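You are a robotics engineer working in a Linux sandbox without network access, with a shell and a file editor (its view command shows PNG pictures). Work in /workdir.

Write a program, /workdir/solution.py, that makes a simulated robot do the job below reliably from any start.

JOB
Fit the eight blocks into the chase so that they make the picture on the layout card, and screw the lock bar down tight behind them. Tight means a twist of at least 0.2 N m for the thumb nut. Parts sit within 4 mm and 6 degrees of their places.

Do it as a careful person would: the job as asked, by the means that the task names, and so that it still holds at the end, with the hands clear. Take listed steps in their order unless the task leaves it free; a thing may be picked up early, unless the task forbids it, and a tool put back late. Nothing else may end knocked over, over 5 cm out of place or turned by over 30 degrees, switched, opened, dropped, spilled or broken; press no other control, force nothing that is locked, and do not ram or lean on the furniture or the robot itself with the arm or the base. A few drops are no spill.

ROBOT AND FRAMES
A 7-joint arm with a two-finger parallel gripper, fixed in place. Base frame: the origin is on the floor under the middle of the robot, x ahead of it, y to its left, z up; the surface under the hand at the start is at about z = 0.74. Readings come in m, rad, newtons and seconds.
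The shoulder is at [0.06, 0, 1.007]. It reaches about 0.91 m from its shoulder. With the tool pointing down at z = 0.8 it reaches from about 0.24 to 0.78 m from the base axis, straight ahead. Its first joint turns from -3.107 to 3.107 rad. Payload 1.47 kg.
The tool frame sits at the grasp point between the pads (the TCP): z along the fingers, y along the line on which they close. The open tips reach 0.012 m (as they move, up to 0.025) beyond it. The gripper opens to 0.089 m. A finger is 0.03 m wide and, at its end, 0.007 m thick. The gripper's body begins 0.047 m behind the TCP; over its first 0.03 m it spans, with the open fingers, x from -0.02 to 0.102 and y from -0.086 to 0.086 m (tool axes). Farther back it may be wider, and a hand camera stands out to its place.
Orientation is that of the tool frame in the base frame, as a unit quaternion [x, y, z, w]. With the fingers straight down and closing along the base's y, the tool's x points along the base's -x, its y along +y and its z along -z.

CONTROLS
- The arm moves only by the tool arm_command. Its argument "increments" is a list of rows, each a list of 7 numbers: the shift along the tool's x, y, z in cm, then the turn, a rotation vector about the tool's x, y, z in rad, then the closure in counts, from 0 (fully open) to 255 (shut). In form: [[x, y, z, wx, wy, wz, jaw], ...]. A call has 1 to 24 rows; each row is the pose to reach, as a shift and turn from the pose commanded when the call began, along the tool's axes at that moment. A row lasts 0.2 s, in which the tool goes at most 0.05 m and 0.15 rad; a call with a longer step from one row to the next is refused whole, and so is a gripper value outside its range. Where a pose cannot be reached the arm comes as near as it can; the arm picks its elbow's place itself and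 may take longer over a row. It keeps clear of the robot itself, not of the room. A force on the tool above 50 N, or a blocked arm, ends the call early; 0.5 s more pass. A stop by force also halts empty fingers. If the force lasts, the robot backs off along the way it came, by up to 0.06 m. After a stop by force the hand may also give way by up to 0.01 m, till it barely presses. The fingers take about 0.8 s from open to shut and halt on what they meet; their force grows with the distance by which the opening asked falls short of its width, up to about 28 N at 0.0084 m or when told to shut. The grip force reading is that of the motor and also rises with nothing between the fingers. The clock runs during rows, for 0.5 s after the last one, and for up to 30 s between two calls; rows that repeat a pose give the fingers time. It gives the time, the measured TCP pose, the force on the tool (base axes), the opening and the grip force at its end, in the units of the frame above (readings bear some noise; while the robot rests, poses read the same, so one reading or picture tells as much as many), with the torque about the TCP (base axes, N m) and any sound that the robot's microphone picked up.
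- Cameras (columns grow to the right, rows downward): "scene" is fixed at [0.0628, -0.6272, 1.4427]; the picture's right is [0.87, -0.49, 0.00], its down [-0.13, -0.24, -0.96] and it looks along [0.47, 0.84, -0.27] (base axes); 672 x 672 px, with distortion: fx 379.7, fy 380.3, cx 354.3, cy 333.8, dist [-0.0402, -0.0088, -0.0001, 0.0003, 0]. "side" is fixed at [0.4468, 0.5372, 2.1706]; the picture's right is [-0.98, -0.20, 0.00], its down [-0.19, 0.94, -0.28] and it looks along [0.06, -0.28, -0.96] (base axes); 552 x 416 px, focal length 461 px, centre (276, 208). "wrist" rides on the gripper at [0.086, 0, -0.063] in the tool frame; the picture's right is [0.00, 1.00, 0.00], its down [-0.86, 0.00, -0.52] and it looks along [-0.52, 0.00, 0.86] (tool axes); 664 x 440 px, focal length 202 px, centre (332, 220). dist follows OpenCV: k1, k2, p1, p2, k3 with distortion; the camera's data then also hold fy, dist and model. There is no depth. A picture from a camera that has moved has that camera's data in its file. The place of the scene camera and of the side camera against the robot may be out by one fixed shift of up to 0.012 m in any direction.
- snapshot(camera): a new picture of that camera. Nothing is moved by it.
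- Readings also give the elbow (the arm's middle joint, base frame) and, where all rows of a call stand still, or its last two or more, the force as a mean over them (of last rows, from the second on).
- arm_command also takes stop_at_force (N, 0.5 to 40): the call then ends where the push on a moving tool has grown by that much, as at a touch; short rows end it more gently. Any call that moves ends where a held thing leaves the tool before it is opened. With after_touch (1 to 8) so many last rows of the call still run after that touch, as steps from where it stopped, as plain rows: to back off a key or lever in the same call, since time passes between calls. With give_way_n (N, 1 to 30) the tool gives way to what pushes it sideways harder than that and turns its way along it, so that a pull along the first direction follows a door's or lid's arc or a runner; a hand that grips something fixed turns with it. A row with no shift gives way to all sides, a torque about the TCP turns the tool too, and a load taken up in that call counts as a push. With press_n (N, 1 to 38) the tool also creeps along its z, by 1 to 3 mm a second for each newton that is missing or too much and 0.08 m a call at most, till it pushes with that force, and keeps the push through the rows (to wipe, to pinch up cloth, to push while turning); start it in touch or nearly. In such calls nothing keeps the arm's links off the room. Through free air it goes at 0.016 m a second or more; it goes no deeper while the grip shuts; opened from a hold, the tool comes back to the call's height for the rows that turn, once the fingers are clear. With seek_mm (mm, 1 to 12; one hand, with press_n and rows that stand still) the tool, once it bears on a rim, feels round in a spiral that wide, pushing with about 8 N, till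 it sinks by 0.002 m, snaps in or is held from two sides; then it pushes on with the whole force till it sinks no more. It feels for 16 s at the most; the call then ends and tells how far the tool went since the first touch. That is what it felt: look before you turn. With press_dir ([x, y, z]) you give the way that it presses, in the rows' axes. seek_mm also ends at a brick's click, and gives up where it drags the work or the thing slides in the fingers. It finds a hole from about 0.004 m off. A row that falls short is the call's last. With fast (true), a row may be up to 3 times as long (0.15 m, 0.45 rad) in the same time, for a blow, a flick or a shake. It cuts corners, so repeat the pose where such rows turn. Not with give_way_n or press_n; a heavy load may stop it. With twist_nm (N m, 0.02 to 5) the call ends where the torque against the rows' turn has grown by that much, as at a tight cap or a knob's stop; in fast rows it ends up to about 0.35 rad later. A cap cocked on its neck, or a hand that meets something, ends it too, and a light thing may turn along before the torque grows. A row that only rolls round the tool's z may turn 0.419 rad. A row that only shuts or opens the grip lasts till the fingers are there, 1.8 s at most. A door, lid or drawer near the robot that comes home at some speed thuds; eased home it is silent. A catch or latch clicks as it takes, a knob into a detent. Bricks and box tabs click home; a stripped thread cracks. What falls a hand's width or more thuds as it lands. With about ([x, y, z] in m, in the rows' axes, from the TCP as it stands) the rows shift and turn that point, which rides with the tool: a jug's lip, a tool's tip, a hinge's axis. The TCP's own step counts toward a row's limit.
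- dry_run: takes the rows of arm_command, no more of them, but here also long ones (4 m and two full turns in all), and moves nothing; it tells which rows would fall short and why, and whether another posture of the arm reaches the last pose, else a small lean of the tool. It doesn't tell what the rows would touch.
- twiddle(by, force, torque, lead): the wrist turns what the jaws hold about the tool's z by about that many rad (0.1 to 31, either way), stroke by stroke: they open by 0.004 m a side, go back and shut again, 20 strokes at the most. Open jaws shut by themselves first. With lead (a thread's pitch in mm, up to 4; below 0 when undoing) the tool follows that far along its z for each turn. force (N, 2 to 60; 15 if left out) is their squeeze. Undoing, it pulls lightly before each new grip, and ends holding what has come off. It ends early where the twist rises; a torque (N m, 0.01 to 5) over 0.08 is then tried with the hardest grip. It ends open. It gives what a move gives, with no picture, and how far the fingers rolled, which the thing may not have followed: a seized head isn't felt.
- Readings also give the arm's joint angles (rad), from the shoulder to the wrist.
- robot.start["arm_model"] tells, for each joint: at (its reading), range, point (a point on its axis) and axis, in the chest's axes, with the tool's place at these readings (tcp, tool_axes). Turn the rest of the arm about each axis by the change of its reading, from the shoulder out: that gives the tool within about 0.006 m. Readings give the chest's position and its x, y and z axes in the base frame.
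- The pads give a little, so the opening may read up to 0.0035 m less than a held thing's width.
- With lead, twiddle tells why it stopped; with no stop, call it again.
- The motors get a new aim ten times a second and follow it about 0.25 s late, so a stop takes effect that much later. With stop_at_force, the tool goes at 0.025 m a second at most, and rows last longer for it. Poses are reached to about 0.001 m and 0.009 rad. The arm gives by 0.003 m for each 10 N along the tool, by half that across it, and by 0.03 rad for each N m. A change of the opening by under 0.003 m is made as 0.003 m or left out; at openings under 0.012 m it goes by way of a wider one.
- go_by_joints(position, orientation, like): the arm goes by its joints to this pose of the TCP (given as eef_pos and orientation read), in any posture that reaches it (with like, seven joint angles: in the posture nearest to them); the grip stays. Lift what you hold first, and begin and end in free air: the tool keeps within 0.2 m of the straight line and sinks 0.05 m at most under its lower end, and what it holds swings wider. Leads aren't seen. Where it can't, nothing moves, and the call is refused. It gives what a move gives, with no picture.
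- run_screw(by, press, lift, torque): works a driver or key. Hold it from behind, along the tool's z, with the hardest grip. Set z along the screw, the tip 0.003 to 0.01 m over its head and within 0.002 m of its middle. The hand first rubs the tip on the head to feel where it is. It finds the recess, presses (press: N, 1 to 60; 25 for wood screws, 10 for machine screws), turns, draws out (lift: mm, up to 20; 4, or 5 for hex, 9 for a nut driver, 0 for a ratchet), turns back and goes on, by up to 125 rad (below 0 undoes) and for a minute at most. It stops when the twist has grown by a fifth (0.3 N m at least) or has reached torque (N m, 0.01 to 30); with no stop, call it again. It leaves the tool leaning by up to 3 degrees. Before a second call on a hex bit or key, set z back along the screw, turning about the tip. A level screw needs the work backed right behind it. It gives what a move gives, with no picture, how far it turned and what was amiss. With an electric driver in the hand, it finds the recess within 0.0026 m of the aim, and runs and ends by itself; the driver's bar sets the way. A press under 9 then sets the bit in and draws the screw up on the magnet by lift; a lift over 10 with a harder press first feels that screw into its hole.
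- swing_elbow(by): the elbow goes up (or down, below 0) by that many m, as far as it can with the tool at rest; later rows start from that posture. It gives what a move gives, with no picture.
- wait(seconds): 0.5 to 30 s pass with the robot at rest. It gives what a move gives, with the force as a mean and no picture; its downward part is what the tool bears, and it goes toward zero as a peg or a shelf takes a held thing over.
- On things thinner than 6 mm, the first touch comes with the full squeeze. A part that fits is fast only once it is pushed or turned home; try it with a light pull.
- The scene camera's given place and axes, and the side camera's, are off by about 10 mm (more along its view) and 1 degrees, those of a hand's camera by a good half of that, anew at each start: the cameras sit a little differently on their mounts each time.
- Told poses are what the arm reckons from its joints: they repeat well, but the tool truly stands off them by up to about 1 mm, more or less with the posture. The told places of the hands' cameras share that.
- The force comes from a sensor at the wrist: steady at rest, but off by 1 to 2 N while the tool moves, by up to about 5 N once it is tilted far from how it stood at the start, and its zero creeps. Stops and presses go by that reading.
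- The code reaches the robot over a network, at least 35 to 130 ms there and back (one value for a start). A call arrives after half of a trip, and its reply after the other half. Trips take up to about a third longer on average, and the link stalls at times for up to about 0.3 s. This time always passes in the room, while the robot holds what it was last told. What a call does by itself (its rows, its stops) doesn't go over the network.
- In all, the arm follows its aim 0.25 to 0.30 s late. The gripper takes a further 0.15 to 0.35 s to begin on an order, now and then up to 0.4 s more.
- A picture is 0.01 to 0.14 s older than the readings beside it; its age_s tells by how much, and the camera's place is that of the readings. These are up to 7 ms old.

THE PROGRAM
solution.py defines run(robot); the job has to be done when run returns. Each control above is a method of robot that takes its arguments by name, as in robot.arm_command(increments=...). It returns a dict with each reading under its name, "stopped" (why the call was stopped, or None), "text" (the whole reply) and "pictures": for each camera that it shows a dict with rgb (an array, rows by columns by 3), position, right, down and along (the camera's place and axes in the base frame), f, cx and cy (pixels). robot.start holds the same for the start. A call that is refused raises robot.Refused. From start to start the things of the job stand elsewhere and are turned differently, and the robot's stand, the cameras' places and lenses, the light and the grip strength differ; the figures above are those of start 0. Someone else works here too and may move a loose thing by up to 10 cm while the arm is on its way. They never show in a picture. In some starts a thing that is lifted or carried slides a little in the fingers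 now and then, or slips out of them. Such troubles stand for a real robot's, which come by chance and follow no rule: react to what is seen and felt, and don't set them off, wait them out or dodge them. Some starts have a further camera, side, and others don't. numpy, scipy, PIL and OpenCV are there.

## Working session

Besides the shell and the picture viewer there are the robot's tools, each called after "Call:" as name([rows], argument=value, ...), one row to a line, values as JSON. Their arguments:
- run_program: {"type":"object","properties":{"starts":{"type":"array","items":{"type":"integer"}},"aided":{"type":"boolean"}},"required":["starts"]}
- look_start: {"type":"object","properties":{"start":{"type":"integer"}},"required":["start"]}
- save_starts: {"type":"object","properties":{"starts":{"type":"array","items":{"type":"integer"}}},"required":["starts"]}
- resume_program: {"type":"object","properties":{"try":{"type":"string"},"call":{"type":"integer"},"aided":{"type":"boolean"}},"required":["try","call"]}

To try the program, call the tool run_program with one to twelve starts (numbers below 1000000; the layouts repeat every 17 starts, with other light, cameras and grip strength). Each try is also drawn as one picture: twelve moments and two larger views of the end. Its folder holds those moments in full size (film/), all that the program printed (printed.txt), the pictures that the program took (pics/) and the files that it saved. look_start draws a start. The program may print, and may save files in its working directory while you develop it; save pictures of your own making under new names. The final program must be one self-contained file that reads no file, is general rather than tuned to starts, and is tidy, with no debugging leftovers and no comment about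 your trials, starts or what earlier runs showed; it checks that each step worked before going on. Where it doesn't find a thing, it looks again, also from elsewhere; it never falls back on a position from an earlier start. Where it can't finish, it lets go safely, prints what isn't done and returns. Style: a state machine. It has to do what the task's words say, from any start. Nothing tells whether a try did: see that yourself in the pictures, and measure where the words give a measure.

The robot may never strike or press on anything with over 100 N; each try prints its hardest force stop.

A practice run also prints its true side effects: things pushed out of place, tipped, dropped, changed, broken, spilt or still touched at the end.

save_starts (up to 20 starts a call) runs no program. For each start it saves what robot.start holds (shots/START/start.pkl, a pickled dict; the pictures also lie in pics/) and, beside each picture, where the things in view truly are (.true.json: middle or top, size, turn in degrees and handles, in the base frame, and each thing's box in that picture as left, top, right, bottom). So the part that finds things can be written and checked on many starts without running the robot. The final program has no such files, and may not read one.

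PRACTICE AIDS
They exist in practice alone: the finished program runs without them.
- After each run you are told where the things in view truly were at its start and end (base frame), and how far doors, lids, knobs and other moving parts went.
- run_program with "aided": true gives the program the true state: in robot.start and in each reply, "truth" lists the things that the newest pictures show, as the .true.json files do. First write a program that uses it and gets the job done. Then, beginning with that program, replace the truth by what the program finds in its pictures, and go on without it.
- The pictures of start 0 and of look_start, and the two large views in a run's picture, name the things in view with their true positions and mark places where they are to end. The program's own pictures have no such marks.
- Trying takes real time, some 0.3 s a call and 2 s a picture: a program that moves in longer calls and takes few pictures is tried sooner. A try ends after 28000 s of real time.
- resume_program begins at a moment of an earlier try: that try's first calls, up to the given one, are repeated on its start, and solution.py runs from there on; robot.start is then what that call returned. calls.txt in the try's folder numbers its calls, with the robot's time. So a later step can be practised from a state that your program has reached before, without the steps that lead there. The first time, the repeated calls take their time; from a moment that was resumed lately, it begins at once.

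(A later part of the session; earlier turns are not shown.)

Call:
run_program(starts=[200,201,202,203,204,205,206,207,208,209,210,211], aided=false)

```text
start 200: the program ran to its end; ended at 1996 s after 1275 calls; force stops 0; side effects: forme nut0 on the floor; picture: runs/028_start200/film.png
truly, at the start (base frame, m): hook block middle [0.542, 0.182, 0.752], turned -125.0 degrees; large square block middle [0.082, 0.551, 0.752], turned 27.0 degrees; zigzag block middle [0.523, 0.428, 0.752], turned 31.0 degrees; branch block middle [0.227, 0.453, 0.752], turned 170.0 degrees; long block middle [0.197, 0.696, 0.752], turned -61.0 degrees; corner block middle [0.338, 0.7, 0.752], turned 128.0 degrees; short block middle [0.428, 0.295, 0.752], turned -167.0 degrees; small square block middle [0.611, 0.311, 0.752], turned 27.0 degrees; lock bar middle [0.681, 0.163, 0.757], turned 17.0 degrees; thumb nut middle [0.023, 0.733, 0.751], turned -169.0 degrees; thumb nut middle [0.275, 0.751, 0.751], turned -122.0 degrees
truly, at the end (base frame, m): hook block middle [0.376, 0.524, 0.762], turned -42.0 degrees; large square block middle [0.425, 0.481, 0.762], turned -42.0 degrees; zigzag block middle [0.358, 0.505, 0.762], turned -42.0 degrees; branch block middle [0.38, 0.451, 0.762], turned -42.0 degrees; long block middle [0.332, 0.477, 0.762], turned -42.0 degrees; corner block middle [0.373, 0.424, 0.762], turned -42.0 degrees; short block middle [0.305, 0.467, 0.762], turned -42.0 degrees; small square block middle [0.334, 0.441, 0.762], turned -42.0 degrees; lock bar middle [0.426, 0.541, 0.767], turned -42.0 degrees; thumb nut middle [0.87, 0.751, 0.011], turned -135.0 degrees; thumb nut middle [0.275, 0.751, 0.751], turned -122.0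 degrees
Trouble: the branch block slipped out of the fingers
Trouble: the left thumb nut slipped out of the fingers
Trouble: the fingers cannot get at the left thumb nut
Trouble: the fingers cannot get at the left thumb nut
Trouble: the fingers cannot get at the left thumb nut
Not done: the left thumb nut is not tight; the right thumb nut is not tight

start 201: the program ran to its end; ended at 1623 s after 1172 calls; force stops 0; side effects: none; picture: runs/028_start201/film.png
truly, at the start (base frame, m): hook block middle [0.573, 0.023, 0.752], turned 128.0 degrees; large square block middle [0.245, 0.479, 0.752], turned 165.0 degrees; zigzag block middle [0.639, 0.172, 0.752], turned 99.0 degrees; branch block middle [0.3, 0.391, 0.752], turned -75.0 degrees; long block middle [0.456, 0.555, 0.752], turned -113.0 degrees; corner block middle [0.398, 0.424, 0.752], turned 161.0 degrees; short block middle [0.408, 0.147, 0.752], turned -109.0 degrees; small square block middle [0.716, 0.234, 0.752], turned -1.0 degrees; lock bar middle [0.708, 0.02, 0.757], turned 37.0 degrees; thumb nut middle [0.525, 0.489, 0.751], turned 110.0 degrees; thumb nut middle [0.28, 0.676, 0.751], turned 136.0 degrees
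truly, at the end (base frame, m): hook block middle [0.512, 0.331, 0.762], turned -56.0 degrees; large square block middle [0.55, 0.278, 0.762], turned -56.0 degrees; zigzag block middle [0.491, 0.317, 0.762], turned -56.0 degrees; branch block middle [0.5, 0.259, 0.762], turned -56.0 degrees; long block middle [0.459, 0.296, 0.762], turned -56.0 degrees; corner block middle [0.486, 0.235, 0.762], turned -56.0 degrees; short block middle [0.43, 0.292, 0.762], turned -56.0 degrees; small square block middle [0.452, 0.261, 0.762], turned -56.0 degrees; lock bar middle [0.565, 0.336, 0.767], turned -56.0 degrees; thumb nut middle [0.593, 0.302, 0.773], turned -18.0 degrees; thumb nut middle [0.544, 0.375, 0.773], turned -155.0 degrees; layout card middle [0.714, 0.574, 0.873], turned -42.0 degrees
Trouble: the short block slipped out of the fingers
Trouble: the branch block slipped out of the fingers
Trouble: the large square block slipped out of the fingers
Trouble: the left thumb nut slipped out of the fingers
Trouble: the right thumb nut slipped out of the fingers
Trouble: the right thumb nut slipped out of the fingers
Trouble: the right thumb nut slipped out of the fingers
Trouble: the right thumb nut slipped out of the fingers
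Done: the forme is locked up.

start 202: the program ran to its end; ended at 1058 s after 748 calls; force stops 0; side effects: none; picture: runs/028_start202/film.png
truly, at the start (base frame, m): hook block middle [0.526, 0.085, 0.752], turned 110.0 degrees; large square block middle [0.068, 0.478, 0.752], turned 36.0 degrees; zigzag block middle [0.538, 0.307, 0.752], turned -142.0 degrees; branch block middle [0.147, 0.378, 0.752], turned -65.0 degrees; long block middle [0.222, 0.609, 0.752], turned -138.0 degrees; corner block middle [0.26, 0.5, 0.752], turned -81.0 degrees; short block middle [0.419, 0.193, 0.752], turned -120.0 degrees; small square block middle [0.542, 0.206, 0.752], turned 49.0 degrees; lock bar middle [0.733, 0.213, 0.757], turned 55.0 degrees; thumb nut middle [-0.027, 0.57, 0.751], turned 144.0 degrees; thumb nut middle [0.241, 0.302, 0.751], turned -46.0 degrees
truly, at the end (base frame, m): hook block middle [0.368, 0.402, 0.762], turned -40.0 degrees; large square block middle [0.418, 0.361, 0.762], turned -40.0 degrees; zigzag block middle [0.351, 0.382, 0.762], turned -40.0 degrees; branch block middle [0.375, 0.329, 0.762], turned -39.0 degrees; long block middle [0.326, 0.353, 0.762], turned -40.0 degrees; corner block middle [0.369, 0.302, 0.762], turned -40.0 degrees; short block middle [0.3, 0.342, 0.762], turned -40.0 degrees; small square block middle [0.329, 0.317, 0.762], turned -40.0 degrees; lock bar middle [0.417, 0.421, 0.767], turned -40.0 degrees; thumb nut middle [0.453, 0.396, 0.773], turned 5.0 degrees; thumb nut middle [0.386, 0.453, 0.773], turned -139.0 degrees; layout card middle [0.542, 0.561, 0.873], turned -28.0 degrees
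Trouble: the large square block slipped out of the fingers
Done: the forme is locked up.

start 203: the program ran to its end; ended at 992 s after 731 calls; force stops 0; side effects: none; picture: runs/028_start203/film.png
truly, at the start (base frame, m): hook block middle [0.526, 0.082, 0.752], turned 120.0 degrees; large square block middle [0.12, 0.481, 0.752], turned 56.0 degrees; zigzag block middle [0.525, 0.245, 0.752], turned 86.0 degrees; branch block middle [0.187, 0.369, 0.752], turned -2.0 degrees; long block middle [0.138, 0.591, 0.752], turned -101.0 degrees; corner block middle [0.278, 0.449, 0.752], turned -58.0 degrees; short block middle [0.439, 0.196, 0.752], turned -115.0 degrees; small square block middle [0.466, 0.139, 0.752], turned 68.0 degrees; lock bar middle [0.778, 0.115, 0.757], turned 159.0 degrees; thumb nut middle [0.005, 0.715, 0.751], turned -119.0 degrees; thumb nut middle [0.23, 0.645, 0.751], turned -119.0 degrees; layout card middle [0.508, 0.509, 0.873], turned -38.0 degrees
truly, at the end (base frame, m): hook block middle [0.374, 0.387, 0.762], turned -38.0 degrees; large square block middle [0.426, 0.348, 0.762], turned -38.0 degrees; zigzag block middle [0.358, 0.367, 0.762], turned -38.0 degrees; branch block middle [0.383, 0.314, 0.762], turned -38.0 degrees; long block middle [0.333, 0.337, 0.762], turned -38.0 degrees; corner block middle [0.378, 0.286, 0.762], turned -38.0 degrees; short block middle [0.307, 0.325, 0.762], turned -38.0 degrees; small square block middle [0.338, 0.301, 0.762], turned -38.0 degrees; lock bar middle [0.422, 0.408, 0.767], turned -38.0 degrees; thumb nut middle [0.39, 0.438, 0.773], turned 112.0 degrees; thumb nut middle [0.46, 0.383, 0.773], turned 119.0 degrees; layout card middle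 [0.508, 0.509, 0.873], turned -38.0 degrees
Done: the forme is locked up.

start 204: the program ran to its end; ended at 1496 s after 1258 calls; force stops 0; side effects: none; picture: runs/028_start204/film.png
truly, at the start (base frame, m): hook block middle [0.611, 0.019, 0.752], turned 33.0 degrees; large square block middle [0.249, 0.435, 0.752], turned 43.0 degrees; zigzag block middle [0.636, 0.189, 0.752], turned 7.0 degrees; branch block middle [0.318, 0.321, 0.752], turned 92.0 degrees; long block middle [0.334, 0.568, 0.752], turned 135.0 degrees; corner block middle [0.396, 0.442, 0.752], turned 124.0 degrees; short block middle [0.593, 0.106, 0.752], turned -62.0 degrees; small square block middle [0.736, 0.133, 0.752], turned -120.0 degrees; lock bar middle [0.819, -0.151, 0.757], turned 135.0 degrees; thumb nut middle [0.45, 0.557, 0.751], turned 94.0 degrees; thumb nut middle [0.23, 0.544, 0.751], turned 162.0 degrees
truly, at the end (base frame, m): hook block middle [0.526, 0.324, 0.762], turned -48.0 degrees; large square block middle [0.57, 0.276, 0.762], turned -48.0 degrees; zigzag block middle [0.507, 0.307, 0.762], turned -48.0 degrees; branch block middle [0.523, 0.252, 0.762], turned -48.0 degrees; long block middle [0.478, 0.282, 0.762], turned -48.0 degrees; corner block middle [0.513, 0.225, 0.762], turned -48.0 degrees; short block middle [0.45, 0.275, 0.762], turned -48.0 degrees; small square block middle [0.476, 0.246, 0.762], turned -48.0 degrees; lock bar middle [0.577, 0.336, 0.767], turned -48.0 degrees; thumb nut middle [0.551, 0.372, 0.773], turned -128.0 degrees; thumb nut middle [0.61, 0.306, 0.773], turned 35.0 degrees; layout card middle [0.733, 0.392, 0.873], turned -54.0 degrees
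Trouble: the small square block slipped out of the fingers
Trouble: the left thumb nut slipped out of the fingers
Trouble: the left thumb nut slipped out of the fingers
Done: the forme is locked up.

start 205: the program ran to its end; ended at 1093 s after 817 calls; force stops 0; side effects: none; picture: runs/028_start205/film.png
truly, at the start (base frame, m): hook block middle [0.398, -0.296, 0.752], turned 63.0 degrees; large square block middle [0.311, 0.391, 0.752], turned 50.0 degrees; zigzag block middle [0.509, -0.122, 0.752], turned -30.0 degrees; branch block middle [0.29, 0.179, 0.752], turned -107.0 degrees; long block middle [0.431, 0.35, 0.752], turned -164.0 degrees; corner block middle [0.425, 0.246, 0.752], turned 12.0 degrees; short block middle [0.407, -0.167, 0.752], turned 172.0 degrees; small square block middle [0.592, -0.233, 0.752], turned 138.0 degrees; lock bar middle [0.53, -0.41, 0.757], turned 139.0 degrees; thumb nut middle [0.354, 0.487, 0.751], turned 145.0 degrees; thumb nut middle [0.532, 0.48, 0.751], turned 77.0 degrees; layout card middle [0.75, 0.082, 0.873], turned -106.0 degrees
truly, at the end (base frame, m): hook block middle [0.457, 0.085, 0.762], turned -86.0 degrees; large square block middle [0.463, 0.021, 0.762], turned -86.0 degrees; zigzag block middle [0.431, 0.083, 0.762], turned -86.0 degrees; branch block middle [0.41, 0.03, 0.762], turned -86.0 degrees; long block middle [0.393, 0.082, 0.762], turned -86.0 degrees; corner block middle [0.385, 0.015, 0.762], turned -86.0 degrees; short block middle [0.366, 0.093, 0.762], turned -86.0 degrees; small square block middle [0.369, 0.053, 0.762], turned -86.0 degrees; lock bar middle [0.504, 0.064, 0.767], turned -86.0 degrees; thumb nut middle [0.512, 0.02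, 0.773], turned -5.0 degrees; thumb nut middle [0.506, 0.108, 0.773], turned -47.0 degrees; layout card middle [0.75, 0.082, 0.873], turned -106.0 degrees
Done: the forme is locked up.

start 206: the program ran to its end; ended at 1270 s after 897 calls; force stops 0; side effects: none; picture: runs/028_start206/film.png
truly, at the start (base frame, m): hook block middle [0.574, 0.033, 0.752], turned -149.0 degrees; large square block middle [0.131, 0.481, 0.752], turned 44.0 degrees; zigzag block middle [0.599, 0.227, 0.752], turned 162.0 degrees; branch block middle [0.244, 0.365, 0.752], turned -46.0 degrees; long block middle [0.268, 0.563, 0.752], turned 8.0 degrees; corner block middle [0.335, 0.489, 0.752], turned 168.0 degrees; short block middle [0.496, 0.126, 0.752], turned -153.0 degrees; small square block middle [0.668, 0.15, 0.752], turned 52.0 degrees; lock bar middle [0.733, 0.069, 0.757], turned 124.0 degrees; thumb nut middle [0.348, 0.393, 0.751], turned 13.0 degrees; thumb nut middle [0.357, 0.6, 0.751], turned -168.0 degrees
truly, at the end (base frame, m): hook block middle [0.419, 0.335, 0.762], turned -44.0 degrees; large square block middle [0.466, 0.29, 0.762], turned -44.0 degrees; zigzag block middle [0.401, 0.317, 0.762], turned -44.0 degrees; branch block middle [0.421, 0.262, 0.762], turned -44.0 degrees; long block middle [0.374, 0.29, 0.762], turned -44.0 degrees; corner block middle [0.412, 0.235, 0.762], turned -44.0 degrees; short block middle [0.346, 0.281, 0.762], turned -44.0 degrees; small square block middle [0.374, 0.254, 0.762], turned -44.0 degrees; lock bar middle [0.47, 0.35, 0.767], turned -44.0 degrees; thumb nut middle [0.504, 0.322, 0.773], turned -177.0 degrees; thumb nut middle [0.441, 0.384, 0.773], turned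 95.0 degrees; layout card middle [0.641, 0.455, 0.873], turned -39.0 degrees
Trouble: the short block slipped out of the fingers
Trouble: the corner block slipped out of the fingers
Done: the forme is locked up.

start 207: the program ran to its end; ended at 1004 s after 745 calls; force stops 0; side effects: none; picture: runs/028_start207/film.png
truly, at the start (base frame, m): hook block middle [0.458, 0.152, 0.752], turned 10.0 degrees; large square block middle [-0.031, 0.513, 0.752], turned 64.0 degrees; zigzag block middle [0.482, 0.41, 0.752], turned 24.0 degrees; branch block middle [0.163, 0.419, 0.752], turned -126.0 degrees; long block middle [0.084, 0.586, 0.752], turned -86.0 degrees; corner block middle [0.107, 0.479, 0.752], turned 111.0 degrees; short block middle [0.298, 0.209, 0.752], turned -135.0 degrees; small square block middle [0.357, 0.188, 0.752], turned 3.0 degrees; lock bar middle [0.674, 0.108, 0.757], turned 173.0 degrees; thumb nut middle [0.17, 0.664, 0.751], turned 139.0 degrees; thumb nut middle [-0.005, 0.627, 0.751], turned 1.0 degrees; layout card middle [0.584, 0.549, 0.873], turned -42.0 degrees
truly, at the end (base frame, m): hook block middle [0.309, 0.418, 0.762], turned -44.0 degrees; large square block middle [0.356, 0.374, 0.762], turned -45.0 degrees; zigzag block middle [0.29, 0.4, 0.762], turned -44.0 degrees; branch block middle [0.31, 0.346, 0.762], turned -44.0 degrees; long block middle [0.263, 0.373, 0.762], turned -44.0 degrees; corner block middle [0.301, 0.319, 0.762], turned -44.0 degrees; short block middle [0.236, 0.364, 0.762], turned -44.0 degrees; small square block middle [0.263, 0.337, 0.762], turned -44.0 degrees; lock bar middle [0.359, 0.433, 0.767], turned -44.0 degrees; thumb nut middle [0.393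, 0.406, 0.773], turned 3.0 degrees; thumb nut middle [0.331, 0.467, 0.773], turned -129.0 degrees; layout card middle [0.584, 0.549, 0.873], turned -42.0 degrees
Done: the forme is locked up.

start 208: the program ran to its end; ended at 1000 s after 752 calls; force stops 0; side effects: none; picture: runs/028_start208/film.png
truly, at the start (base frame, m): hook block middle [0.597, 0.047, 0.752], turned 59.0 degrees; large square block middle [0.227, 0.489, 0.752], turned -143.0 degrees; zigzag block middle [0.704, 0.29, 0.752], turned 63.0 degrees; branch block middle [0.333, 0.322, 0.752], turned -66.0 degrees; long block middle [0.342, 0.533, 0.752], turned 40.0 degrees; corner block middle [0.414, 0.464, 0.752], turned -176.0 degrees; short block middle [0.483, 0.149, 0.752], turned 177.0 degrees; small square block middle [0.548, 0.183, 0.752], turned 11.0 degrees; lock bar middle [0.698, -0.015, 0.757], turned 56.0 degrees; thumb nut middle [0.179, 0.674, 0.751], turned -132.0 degrees; thumb nut middle [0.303, 0.626, 0.751], turned -23.0 degrees
truly, at the end (base frame, m): hook block middle [0.494, 0.389, 0.762], turned -50.0 degrees; large square block middle [0.537, 0.34, 0.762], turned -50.0 degrees; zigzag block middle [0.474, 0.373, 0.762], turned -50.0 degrees; branch block middle [0.489, 0.317, 0.762], turned -50.0 degrees; long block middle [0.444, 0.349, 0.762], turned -50.0 degrees; corner block middle [0.477, 0.29, 0.762], turned -50.0 degrees; short block middle [0.416, 0.342, 0.762], turned -50.0 degrees; small square block middle [0.441, 0.313, 0.762], turned -50.0 degrees; lock bar middle [0.546, 0.399, 0.767], turned -50.0 degrees; thumb nut middle [0.577, 0.369, 0.773], turned 93.0 degrees; thumb nut middle [0.52, 0.436, 0.773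], turned -131.0 degrees; layout card middle [0.629, 0.626, 0.873], turned -35.0 degrees
Done: the forme is locked up.

start 209: the program ran to its end; ended at 1005 s after 785 calls; force stops 0; side effects: none; picture: runs/028_start209/film.png
truly, at the start (base frame, m): hook block middle [0.547, -0.234, 0.752], turned 63.0 degrees; large square block middle [0.424, 0.438, 0.752], turned 25.0 degrees; zigzag block middle [0.672, -0.008, 0.752], turned 43.0 degrees; branch block middle [0.474, 0.262, 0.752], turned -86.0 degrees; long block middle [0.627, 0.417, 0.752], turned 164.0 degrees; corner block middle [0.68, 0.292, 0.752], turned 120.0 degrees; short block middle [0.477, -0.031, 0.752], turned 169.0 degrees; small square block middle [0.629, -0.145, 0.752], turned -177.0 degrees; lock bar middle [0.669, -0.319, 0.757], turned 37.0 degrees; thumb nut middle [0.553, 0.601, 0.751], turned 136.0 degrees; thumb nut middle [0.361, 0.42, 0.751], turned -98.0 degrees
truly, at the end (base frame, m): hook block middle [0.587, 0.149, 0.762], turned -80.0 degrees; large square block middle [0.6, 0.085, 0.762], turned -79.0 degrees; zigzag block middle [0.562, 0.144, 0.762], turned -80.0 degrees; branch block middle [0.546, 0.089, 0.762], turned -79.0 degrees; long block middle [0.524, 0.139, 0.762], turned -80.0 degrees; corner block middle [0.524, 0.071, 0.762], turned -79.0 degrees; short block middle [0.497, 0.147, 0.762], turned -80.0 degrees; small square block middle [0.503, 0.109, 0.762], turned -80.0 degrees; lock bar middle [0.637, 0.132, 0.767], turned -80.0 degrees; thumb nut middle [0.633, 0.176, 0.773], turned 12.0 degrees; thumb nut middle [0.649, 0.09, 0.773], turned 115.0 degrees; layout card middle [0.871, 0.21, 0.873], turned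 -75.0 degrees
Done: the forme is locked up.

start 210: the program ran to its end; ended at 1194 s after 893 calls; force stops 0; side effects: none; picture: runs/028_start210/film.png
truly, at the start (base frame, m): hook block middle [0.567, 0.07, 0.752], turned 89.0 degrees; large square block middle [0.16, 0.534, 0.752], turned 51.0 degrees; zigzag block middle [0.531, 0.27, 0.752], turned 46.0 degrees; branch block middle [0.205, 0.434, 0.752], turned -29.0 degrees; long block middle [0.311, 0.629, 0.752], turned 134.0 degrees; corner block middle [0.348, 0.473, 0.752], turned 156.0 degrees; short block middle [0.423, 0.137, 0.752], turned 134.0 degrees; small square block middle [0.648, 0.137, 0.752], turned 64.0 degrees; lock bar middle [0.704, -0.015, 0.757], turned 106.0 degrees; thumb nut middle [0.197, 0.629, 0.751], turned 51.0 degrees; thumb nut middle [0.24, 0.774, 0.751], turned 172.0 degrees; layout card middle [0.565, 0.554, 0.873], turned -55.0 degrees
truly, at the end (base frame, m): hook block middle [0.438, 0.405, 0.762], turned -50.0 degrees; large square block middle [0.481, 0.355, 0.762], turned -50.0 degrees; zigzag block middle [0.419, 0.388, 0.762], turned -50.0 degrees; branch block middle [0.433, 0.332, 0.762], turned -50.0 degrees; long block middle [0.388, 0.365, 0.762], turned -50.0 degrees; corner block middle [0.421, 0.306, 0.762], turned -50.0 degrees; short block middle [0.361, 0.358, 0.762], turned -50.0 degrees; small square block middle [0.385, 0.329, 0.762], turned -50.0 degrees; lock bar middle [0.49, 0.415, 0.767], turned -50.0 degrees; thumb nut middle [0.522, 0.384, 0.773], turned 103.0 degrees; thumb nut middle [0.465, 0.451, 0.773], turned -139.0 degrees; layout card middle [0.565, 0.554, 0.873], turned -55.0 degrees
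Trouble: the large square block slipped out of the fingers
Trouble: the lock bar slipped out of the fingers
Done: the forme is locked up.

start 211: the program ran to its end; ended at 972 s after 677 calls; force stops 0; side effects: none; picture: runs/028_start211/film.png
truly, at the start (base frame, m): hook block middle [0.294, -0.481, 0.752], turned 46.0 degrees; large square block middle [0.414, 0.144, 0.752], turned -27.0 degrees; zigzag block middle [0.532, -0.379, 0.752], turned -37.0 degrees; branch block middle [0.349, 0.043, 0.752], turned -71.0 degrees; long block middle [0.514, 0.052, 0.752], turned 152.0 degrees; corner block middle [0.488, -0.043, 0.752], turned -71.0 degrees; short block middle [0.376, -0.36, 0.752], turned 152.0 degrees; small square block middle [0.408, -0.435, 0.752], turned -51.0 degrees; lock bar middle [0.348, -0.608, 0.757], turned 9.0 degrees; thumb nut middle [0.575, -0.173, 0.751], turned 42.0 degrees; thumb nut middle [0.589, 0.335, 0.751], turned 60.0 degrees; layout card middle [0.778, -0.285, 0.873], turned -114.0 degrees
truly, at the end (base frame, m): hook block middle [0.485, -0.157, 0.762], turned -97.0 degrees; large square block middle [0.479, -0.221, 0.762], turned -97.0 degrees; zigzag block middle [0.46, -0.154, 0.762], turned -97.0 degrees; branch block middle [0.428, -0.202, 0.762], turned -97.0 degrees; long block middle [0.421, -0.148, 0.762], turned -97.0 degrees; corner block middle [0.401, -0.212, 0.762], turned -97.0 degrees; short block middle [0.398, -0.132, 0.762], turned -97.0 degrees; small square block middle [0.393, -0.17, 0.762], turned -97.0 degrees; lock bar middle [0.528, -0.188, 0.767], turned -97.0 degrees; thumb nut middle [0.537, -0.144, 0.773], turned -45.0 degrees; thumb nut middle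 [0.527, -0.232, 0.773], turned -72.0 degrees; layout card middle [0.778, -0.285, 0.873], turned -114.0 degrees
Done: the forme is locked up.
```

View /workdir/runs/028_start200/film.png

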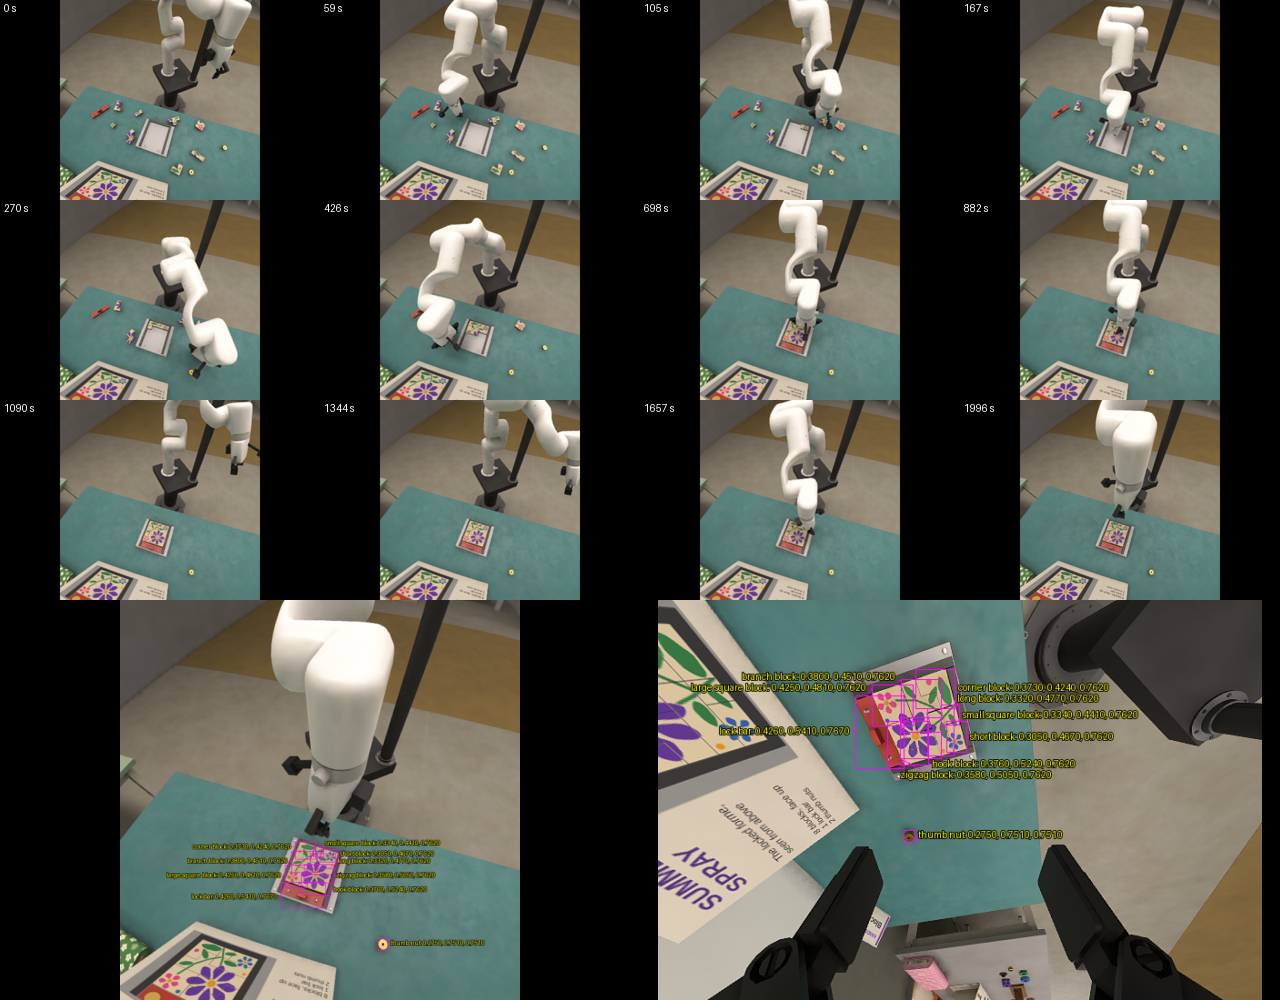

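```bash
cd /workdir && cat src/70_job.py | head -520
```

```text
# --------------------------------------------------------------------------- the job

SURVEY_HEIGHT = 1.07
MOST_TRIES = 60
MOST_TROUBLES = 40
SEATED, TIGHT, FIRM = 0.12, 0.23, 0.32  # twists on a thumb nut, N m

# Place of the finger tips in the chase frame, yaw and lean of the hand.
CALIBRATION_VIEWS = (((0, 0.03, 0.09), np.pi / 2, -0.45), ((0, 0.04, 0.05), np.pi / 2, 0),
                     ((-0.01, 0.07, 0.05), 0, 0), ((0.05, 0.07, 0.07), 0, -0.45),
                     ((0.01, 0.07, 0.05), np.pi, 0), ((-0.05, 0.07, 0.07), np.pi, -0.45))


class Job:
    """The state machine: each state is a method that returns the next one."""

    def __init__(self, robot):
        self.arm = Arm(robot)
        self.chain = self.arm.chain
        self.world = World()
        self.planner = Planner(self.world, self.chain)
        self.part = None
        self.grip = None
        self.aside = False
        self.hold = None
        self.searches = 0
        self.doubt = False

    def run(self):
        state, troubles = self.locate, []
        while state is not None:
            try:
                state = state()
            except (Trouble, self.arm.robot.Refused) as trouble:
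                print(f"Trouble: {trouble}")
                troubles.append(str(trouble))
                hopeless = len(troubles) > MOST_TROUBLES or troubles.count(troubles[-1]) > 10
                state = self.finish if hopeless else self.recover

    # Moving and looking

    def look(self):
        return self.arm.snapshot(self.world.eye)

    def holding(self):
        return self.hold is not None and abs(self.arm.gap - self.grip.width) < 5 * MM

    def check_hold(self):
        if self.hold is not None and not self.holding():
            raise Trouble(f"the {self.part.name} slipped out of the fingers")

    def go(self, poses):
        arrived = self.arm.follow(poses + poses[-1:])
        self.check_hold()
        if not arrived:
            raise Trouble(f"the arm fell short of its goal ({self.arm.reply['stopped']})")

    def straight(self, goal, step=0.02):
        self.go(self.arm.way_to(goal, step))

    def travel(self, goal):
        held = cargo = None
        if self.hold is not None:
            held, cargo = self.part, carry(self.hold, self.part.corners)
        self.arm.raise_elbow()
        self.go(self.planner.route(self.arm.aim, goal, self.arm.gap, held, cargo))

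    def feel(self, goal, force=3.0):
        met = self.arm.feel(goal, force)
        self.check_hold()
        return met

    def rise(self):
        """Go straight up till the finger tips, and what they hold, pass over everything."""
        lowest = carry(self.arm.tool, hand_points(round(self.arm.gap / MM)))[:, 2].min()
        if self.hold is not None:
            lowest = min(lowest, self.part.lowest(self.arm.tool @ self.hold))
        short = self.world.table + CARRY_HEIGHT - lowest
        if short > 3 * MM:
            self.straight(raised(self.arm.aim, short), 0.008)

    def station(self, bearing, distance=0.5, height=SURVEY_HEIGHT):
        return self.chain.posed([distance, bearing, height, 0, 0, -0.45])

    def chase_bearing(self):
        return self.chain.polar(self.world.chase @ DOWN)[1]

    # States

    def locate(self):
        """Find the chase and the card from high up."""
        arm, world, views = self.arm, self.world, []
        arm.line(at_height(arm.aim, max(arm.aim[2, 3], SURVEY_HEIGHT + 0.02)))
        first = self.chain.polar(arm.aim)[1]
        arm.jump(self.station(first, 0.42, SURVEY_HEIGHT + 0.02))

        def view_from(bearing):
            self.go(self.chain.sweep(self.chain.polar(arm.aim),
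                                     self.chain.polar(self.station(bearing, 0.46))))
            views.append(self.look())

        for turn in (0, 0.5, -0.5, -1.0, 1.0, 1.5, -1.5):
            view_from(first + turn)
            world.eye.balance(views[0])
            world.find_chase(views, arm.tool[:2, 3])
            if world.chase is not None:
                break
        else:
            raise Trouble("the chase was not found")
        for turn in (-0.55, 0.55, 0):
            view_from(self.chase_bearing() + turn)
        world.eye.balance(views[-1])
        world.calibrate(views, 0.2 * MM)
        world.find_card(views)
        if world.card is None:
            raise Trouble("the layout card was not found")
        self.overview = views
        return self.calibrate

    def calibrate(self):
        """See the chase from several sides, to learn how the camera sits on the hand."""
        world, views = self.world, list(self.overview)
        for point, yaw, lean in CALIBRATION_VIEWS:
            tool = world.chase @ tips_at(point, yaw, FULL_GAP, lean)
            if world.room(tool, FULL_GAP) > 0.01 and self.chain.solve(tool) is not None:
                self.travel(tool)
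                views.append(self.look())
        if not (world.calibrate(views, 3 * MM) and world.calibrate(views, 3 * MM)):
            raise Trouble("the views of the chase disagree")
        world.find_card(self.overview)
        world.search(world.parts, self.overview, world.chase[:2, 3], 0.65, 1.25)
        return self.choose

    def survey(self):
        """Look over the table for the parts whose places are not known."""
        world = self.world
        self.searches += 1
        distance, height = ((0.46, SURVEY_HEIGHT), (0.4, 0.95), (0.58, 1.0))[self.searches % 3]
        views = []
        for turn in (0, 0.5, 1.0, -0.5, -1.0):
            tool = self.station(self.chase_bearing() + turn, distance, height)
            if world.room(tool, self.arm.gap) > 0.015:
                self.travel(tool)
                views.append(self.look())
                lost = [part for part in world.loose() if part.pose is None]
                world.search(lost, views, world.chase[:2, 3], 0.65, 1.25)
                if self.part.pose is not None:
                    return self.choose
        spots, signs = likely_spots(world, [Clues(view, world) for view in views],
                                    world.chase[:2, 3], 0.6)
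        signs[np.linalg.norm(spots - self.chain.shoulder, axis=1) > 0.85] = 0
        if signs.max() > 0.3:
            self.part.trail = spots[signs.argmax(), :2]
        return self.choose

    def hunt(self):
        """Look closely, from several sides, for a lost part that may lie any way up."""
        arm, world, views = self.arm, self.world, []
        trail, self.part.trail = self.part.trail, None

        def view_from(tool):
            self.travel(tool)
            arm.open_to(FULL_GAP)
            views.append(self.look())
            world.observe(views[-1], self.part, forget=False)

        def turn_to(tool):
            return abs(self.chain.polar(tool)[3] - self.chain.polar(arm.aim)[3])

        def likeliest(clues):
            spots, signs = likely_spots(world, clues, trail, 0.14)
            signs = signs - 2 * np.linalg.norm(spots[:, :2] - trail, axis=1)
            return spots[signs.argmax(), :2]

        view_from(min(self.planner.lookouts(trail), key=turn_to))
        tools = self.planner.lookouts(likeliest([Clues(views[0], world)]))
        for tool in sorted([tools[0], tools[len(tools) // 2], tools[-1]], key=turn_to):
            view_from(tool)
        clues = [Clues(view, world) for view in views]
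        spot = likeliest(clues)
        finds = [(*Tumble(world, part, clues, spot).solve(), part)
                 for part in world.parts if part.pose is None]
        _, share, pose, part = max(finds, key=lambda find: find[0])
        if share > 0.15:
            self.part.trail = trail
            world.adopt(part, pose, views)
        return self.choose

    def choose(self):
        """Find what is lost and clear what is in the way; then go on with the next part."""
        world, planner, loose = self.world, self.planner, self.world.loose()
        if not loose:
            return self.review
        self.part = part = loose[0]
        strays = [other for other in loose if other.pose is not None and not world.on_stud(other)
                  and (other.tumbled or other is not part and world.in_chase(other)
                       and not world.in_place(other))]
        if part.pose is not None and not strays:
            if planner.pusher(part) is not None:
                return self.push_home
            if world.in_place(part) and part.kind != "nut" and not part.suspect:
                part.fitted = True
                return self.choose
        part.tries += 1
        if part.tries > MOST_TRIES:
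            return self.finish
        for self.part in loose:
            if self.part.pose is None and self.part.trail is not None:
                return self.hunt
        self.part = part
        if part.pose is None:
            return self.survey
        if not strays and self.doubt and not world.locked():
            return self.review
        if not strays and world.on_stud(part) and not part.suspect:
            return self.reach_nut
        strays = strays or [other for other in loose[1:]
                            if world.in_chase(other) and not world.on_stud(other)][-1:]
        self.grip = None if strays else planner.pick(part, part.pose, planner.fitting_grips(part))
        self.aside = self.grip is None
        if self.aside:
            uppermost = max(strays, key=lambda one: one.pose[2, 3], default=part)
            self.part, self.grip = planner.clearing(uppermost)
        return self.approach

    def approach(self):
        """Hover over the part and see that it, and the room around it, are as planned."""
        part, planned = self.part, self.part.pose
        self.travel(self.planner.hover(part, planned, self.grip))
        self.arm.open_to(self.grip.opening)
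        if part not in self.world.observe(self.look()) and not part.tumbled:
            part.lose()
            return self.choose
        if part.kind == "nut" and not part.tumbled:
            part.pose = shift(*part.pose[:3, 3], yaw_of(planned))
        if (apart(part.pose, planned) > 0.01 or abs(wrap(yaw_of(part.pose) - yaw_of(planned))) > 0.2
                or not self.planner.workable(part, part.pose, self.grip, self.grip.opening)):
            return self.choose
        return self.grasp

    def grasp(self):
        arm, world, part, grip = self.arm, self.world, self.part, self.grip
        tool = part.pose @ grip.tool
        self.straight(self.planner.hover(part, part.pose, grip))
        if not arm.feel(tool, 4.0, 4 * MM):
            arm.settle(tool, 0.7 * MM)
        elif not part.tumbled or arm.tool[2, 3] > tool[2, 3] + 3 * MM:
            raise Trouble(f"the fingers met something on the way down to the {part.name}")
        if not part.tumbled:
            fit = world.trace_part(self.look(), part, part.pose, 2 * MM)
            if fit.agreement < 0.65 or apart(fit.pose, part.pose) > 2.5 * MM:
                raise Trouble(f"the {part.name} has been moved")
        arm.open_to(0)
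        if abs(arm.gap - grip.width) > 3.5 * MM:
            raise Trouble(f"the fingers did not shut on the {part.name}")
        if part.tumbled:
            part.pose = arm.tool @ inverse(grip.tool)
        else:
            part.pose = world.trace_part(self.look(), part, fit.pose, 2 * MM).pose
        part.fitted, part.suspect, part.pushes = False, False, 0
        self.hold = inverse(arm.tool) @ part.pose
        return self.lift

    def lift(self):
        """Raise the part. In the chase it might be held fast, so it is tried with a light pull."""
        arm, part = self.arm, self.part
        if self.world.in_chase(part) and self.feel(raised(arm.aim, 14 * MM), 7.0):
            self.hold = None
            raise Trouble(f"the {part.name} is stuck")
        self.straight(self.planner.lifted(part, part.pose) @ inverse(self.hold), 0.008)
        return self.set_aside if self.aside else self.bring

    def see_hold(self, view):
        """Measure how the held part sits in the fingers; it can slide and swing between them."""
        part, before = self.part, self.hold
        pivot = shift(z=tip_reach(self.grip.width) - 5 * MM)
        bodies = self.world.surroundings(part)

        def fit_from(start, slide, reaches):
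            return fit_marks(view, lambda x: view.tool @ pivot @ nudge(x) @ inverse(pivot) @ start,
                             (slide, 0.1 * MM, 3 * MM, 0.003, 0.02, 0.003), part.marks, reaches,
                             **bodies)

        fit = fit_from(before, 0.4 * MM, (3, 2, 1.5))
        if fit.agreement < 0.88:
            fits = [fit_from(pivot @ nudge([x, 0, z, 0, swing, 0]) @ inverse(pivot) @ before,
                             2 * MM, (6, 3, 1.5, 1.5))
                    for x in (0, -4 * MM, 4 * MM) for z in (0, 5 * MM)
                    for swing in (0, -0.15, 0.15)]
            best = max(fits, key=lambda one: one.agreement)
            fit = best if best.agreement > fit.agreement + 0.06 else fit
        if fit.agreement < 0.65:
            return False
        self.hold = inverse(view.tool) @ fit.pose
        part.pose = fit.pose
        return True

    def bring(self):
        """Carry the part over its place and see there how it sits in the fingers."""
        world, part = self.world, self.part
        if part.kind == "nut":
            yaw = np.mean(self.planner.stroke(part))
            self.hold = self.hold @ shift(yaw=yaw_of(inverse(self.hold)) - yaw)
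        goal = self.planner.lifted(part, self.planner.goal(part, self.grip))
        self.travel(goal @ inverse(self.hold))
        view = self.look()
        if not self.see_hold(view):
            return self.set_aside
        world.observe(view, part)
        if abs(replace(self.grip, tool=inverse(self.hold)).lean - self.grip.lean) > 0.1:
            return self.set_aside
        return {"block": self.seat_block, "bar": self.seat_bar, "nut": self.start_nut}[part.kind]

    def held_at(self, x, y, z):
        """The tool pose that has the held part at an offset from its place in the chase."""
        return self.world.chase @ shift(x, y, z) @ self.part.home @ inverse(self.hold)

    def held_offset(self):
        return (inverse(self.world.chase @ self.part.home) @ self.arm.tool @ self.hold)[:3, 3]

    def slide(self, way, force):
        """Move along the chase's axes till something is met, and ease off again."""
        self.feel(shift(*self.world.chase[:3, :3] @ way) @ self.arm.aim, force)
        self.arm.relax()

    def lower_block(self):
        """Lower the held block past its neighbours, then past the wall. Tells whether it went."""
        part = self.part
        x, y = self.planner.entry(part, self.grip.set_back)
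        self.arm.settle(self.held_at(x, y, RELIEF_TOP + 2 * MM))
        if self.feel(self.held_at(x, y, WALL_TOP + 3 * MM)):
            return False
        if abs(part.home[0, 3] + part.boxes[:, 0]).max() > INNER - 2 * MM:
            self.feel(self.held_at(-1.8 * MM * np.sign(part.home[0, 3]), y, WALL_TOP + 3 * MM), 4.0)
            self.arm.relax()
        return not self.feel(raised(self.arm.aim, -WALL_TOP - MM), 5.0)

    def seat_block(self):
        """Lower the block and slide it home. If it catches twice, the last two are set anew."""
        if not self.lower_block():
            if self.aside:
                for other in [part for part in self.world.parts if part.fitted][-2:]:
                    other.fitted, other.suspect = False, True
            raise Trouble(f"the {self.part.name} caught on the way down")
        x, y, _ = self.held_offset()
        self.slide([(2.5 if self.part.home[0, 3] > 0 else -2.5) * MM - x, 0, 0], 3.0)
        if not self.grip.set_back:
            self.slide([0, -4 * MM - y, 0], 4.0)
        self.slide([0, 0, -4 * MM], 4.0)
        self.let_go()
        return self.inspect

    def let_go(self):
        part, pose = self.part, self.arm.tool @ self.hold
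        part.found_at(shift(*pose[:2, 3], part.lowest(pose), yaw_of(pose)))
        self.hold = None
        self.arm.open_to(self.grip.width + RELEASE)
        self.rise()
        if tilt_of(pose) > 1:
            part.lose()
            self.arm.line(at_height(self.arm.aim, self.world.table + 0.12))

    def inspect(self):
        """See where the part has come to lie. Before and after the bar, all blocks are reviewed."""
        arm, world, part = self.arm, self.world, self.part
        self.straight(at_height(arm.aim, part.pose[2, 3] + 0.07) @ shift(-0.01))
        if world.room(arm.aim, FULL_GAP) > FINGER_ROOM:
            arm.open_to(FULL_GAP)
        seen = world.observe(self.look())
        if part not in seen:
            raise Trouble(f"the {part.name} is not where it was put")
        self.doubt |= world.bar in world.loose()[:2]
        self.doubt |= any(other.fitted and world.lag_of(other) > 2 * MM for other in seen
                          if other.kind == "block")
        return self.choose

    def review(self):
        """See, if need be from both sides, that the fitted blocks still lie in their places."""
        world, self.doubt = self.world, False
        astray = fitted = [part for part in world.parts if part.fitted and part.kind == "block"]
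        seen = []
        for x, yaw in ((-0.01, 0), (0.01, np.pi)):
            tool = world.chase @ tips_at([x, 0.09, 0.065], yaw, FULL_GAP)
            if astray and self.planner.reaches(tool):
                self.travel(tool)
                self.arm.open_to(FULL_GAP)
                seen += world.observe(self.look())
                astray = [part for part in astray if not (part in seen and world.in_place(part))]
        for part in fitted:
            if part not in seen:
                part.lose()
            elif part in astray or self.planner.pusher(part) is not None:
                part.fitted = False
        if world.locked():
            return self.finish
        for earlier, later in zip(world.parts, world.parts[1:]):
            later.fitted &= earlier.fitted
        return self.choose

    def push_home(self):
        arm, part = self.arm, self.part
        tool = self.planner.pusher(part)
        part.pushes += 1
        arm.open_to(0)
        self.travel(raised(tool, 0.03))
        arm.settle(raised(tool, 0.021), 0.7 * MM)
        if self.feel(tool):
            raise Trouble(f"the fingers met something behind the {part.name}")
        self.slide([0, -self.world.lag_of(part) - 9 * MM, 0], 7.0)
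        self.slide([0, 2 * MM, 0], 7.0)
        part.pose = self.world.chase @ part.home
        self.rise()
        self.straight(shift(*(part.pose - arm.aim)[:2, 3]) @ arm.aim)
        return self.inspect

    def lower_on_studs(self):
        """Lower the held part over the studs, feeling for them if it lands on their tops."""
        arm, top = self.arm, STUD_TOP - self.part.home[2, 3]
        arm.settle(self.held_at(0, 0, top + 2 * MM), 0.35 * MM)
        self.feel(self.held_at(0, 0, -3 * MM), 7.0)
        if self.held_offset()[2] > top - 3.5 * MM:
            arm.follow([arm.aim] * 2, press_n=8, seek_mm=3)
            self.check_hold()
        return self.held_offset()[2]

    def seat_bar(self):
        if self.lower_on_studs() > 2.5 * MM:
            raise Trouble("the lock bar caught on the way down")
        self.let_go()
        return self.inspect

    def start_nut(self):
        if self.lower_on_studs() > STUD_TOP - BAR_TOP - 3.5 * MM:
            raise Trouble(f"the {self.part.name} did not go on its stud")
        self.part.pose, self.hold = self.arm.tool @ self.hold, None
        return self.screw_nut

    def reach_nut(self):
        """Bring the open fingers round a nut that already sits on its stud."""
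        tool = self.planner.twister(self.part, np.mean(self.planner.stroke(self.part)))
        self.part.suspect = True
        self.travel(raised(tool, 0.03))
        self.arm.open_to(NUT_WIDTH + RELEASE)
        if self.feel(tool, 4.0):
            raise Trouble(f"the fingers met something on the way down to the {self.part.name}")
        return self.screw_nut

    def screw_nut(self):
        """Run the nut down stroke by stroke, then tighten it slowly by its twist."""
        arm, nut = self.arm, self.part
        end, begin = self.planner.stroke(nut)
        trim, nut.suspect = np.zeros(2), True

        def stroke(angle, step, twist):
            """Take a new grip and turn. Tells whether the nut held against that twist."""
            arm.open_to(NUT_WIDTH + RELEASE)
            tool = shift(*trim) @ self.planner.twister(nut, (begin + end + angle) / 2)
            arm.roll(yaw_of(inverse(arm.aim) @ tool), 0.35)
            arm.line(tool)
            idle = arm.force
            arm.open_to(0)
            if abs(arm.gap - NUT_WIDTH) > 2 * MM:
                raise Trouble(f"the {nut.name} is not on its stud")
            held = not arm.roll(angle, step, twist_nm=twist)
            trim[:] = np.clip(trim + 0.06 * MM * (arm.force - idle)[:2], -2 * MM, 2 * MM)
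            return held and "torque" in str(arm.reply["stopped"])

        short, stalls = min(0.6, begin - end), 0
        for _ in range(int(9 * 2 * np.pi / (begin - end))):
            if stroke(begin - end, 0.22, SEATED):
                stalls += 1
                nut.fitted = stroke(short, 0.04, TIGHT) and stroke(short, 0.04, TIGHT)
                if nut.fitted or stalls > 5:
                    break
            else:
                stalls = 0
        stroke(short, 0.04, FIRM)
        nut.found_at(self.world.chase @ nut.home)
        arm.open_to(NUT_WIDTH + RELEASE)
        self.rise()
        if not nut.fitted:
            raise Trouble(f"the {nut.name} did not come tight")
        return self.choose

    def set_aside(self):
        """Put the held part down on a free spot of the table."""
        arm, part = self.arm, self.part
        self.aside = True
        self.grip = replace(self.grip, tool=inverse(self.hold))
        spot = self.planner.parking(part, self.grip, arm.tool)
        self.travel(self.planner.lifted(part, spot) @ self.grip.tool)
        view = self.look()
        part.pose = view.tool @ self.hold
        self.see_hold(view)
        self.world.observe(view, part)
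        tool = spot @ inverse(self.hold)
        self.straight(raised(tool, 0.03))
        self.feel(raised(tool, -5 * MM), 4.0)
        self.let_go()
        return self.choose

    def recover(self):
        """Get clear. A held part is tried once more, then put down; any other is sought anew."""
        arm, part = self.arm, self.part
        if part is None:
            return self.locate
        self.doubt = True
        arm.work_fingers()
        if self.holding():
            self.rise()
            again, self.aside = not self.aside, True
            return self.bring if again else self.set_aside
        if self.hold is not None:
            part.pose, self.hold = arm.tool @ self.hold, None
        if not part.fitted:
            part.lose()
        if arm.jaw == JAW_COUNTS[0] and arm.gap > 3 * MM:
            arm.open_to(arm.gap + RELEASE)
```

```bash
cd /workdir && ls runs/028_start200 runs/028_start200/film; ls runs/028_start200/pics | tail -40; tail -5 runs/028_start200/calls.txt | cut -c1-300
```

```text
runs/028_start200:
calls.txt
film
film.png
pics
printed.txt
solution.py

runs/028_start200/film:
00_0s.png
01_59s.png
02_105s.png
03_167s.png
04_270s.png
05_426s.png
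06_698s.png
07_882s.png
08_1090s.png
09_1344s.png
10_1657s.png
11_1996s.png
945_wrist.json
945_wrist.png
947_wrist.json
947_wrist.png
949_wrist.json
949_wrist.png
951_wrist.json
951_wrist.png
955_wrist.json
955_wrist.png
958_wrist.json
958_wrist.png
960_wrist.json
960_wrist.png
962_wrist.json
962_wrist.png
966_wrist.json
966_wrist.png
970_wrist.json
970_wrist.png
972_wrist.json
972_wrist.png
974_wrist.json
974_wrist.png
976_wrist.json
976_wrist.png
978_wrist.json
978_wrist.png
981_wrist.json
981_wrist.png
985_wrist.json
985_wrist.png
988_wrist.json
988_wrist.png
991_wrist.json
991_wrist.png
994_wrist.json
994_wrist.png
997_wrist.json
997_wrist.png
1271 1989.8 s arm_command
1272 1990.7 s arm_command
1273 1990.7 s snapshot
1274 1993.3 s arm_command
1275 1996.3 s arm_command
```

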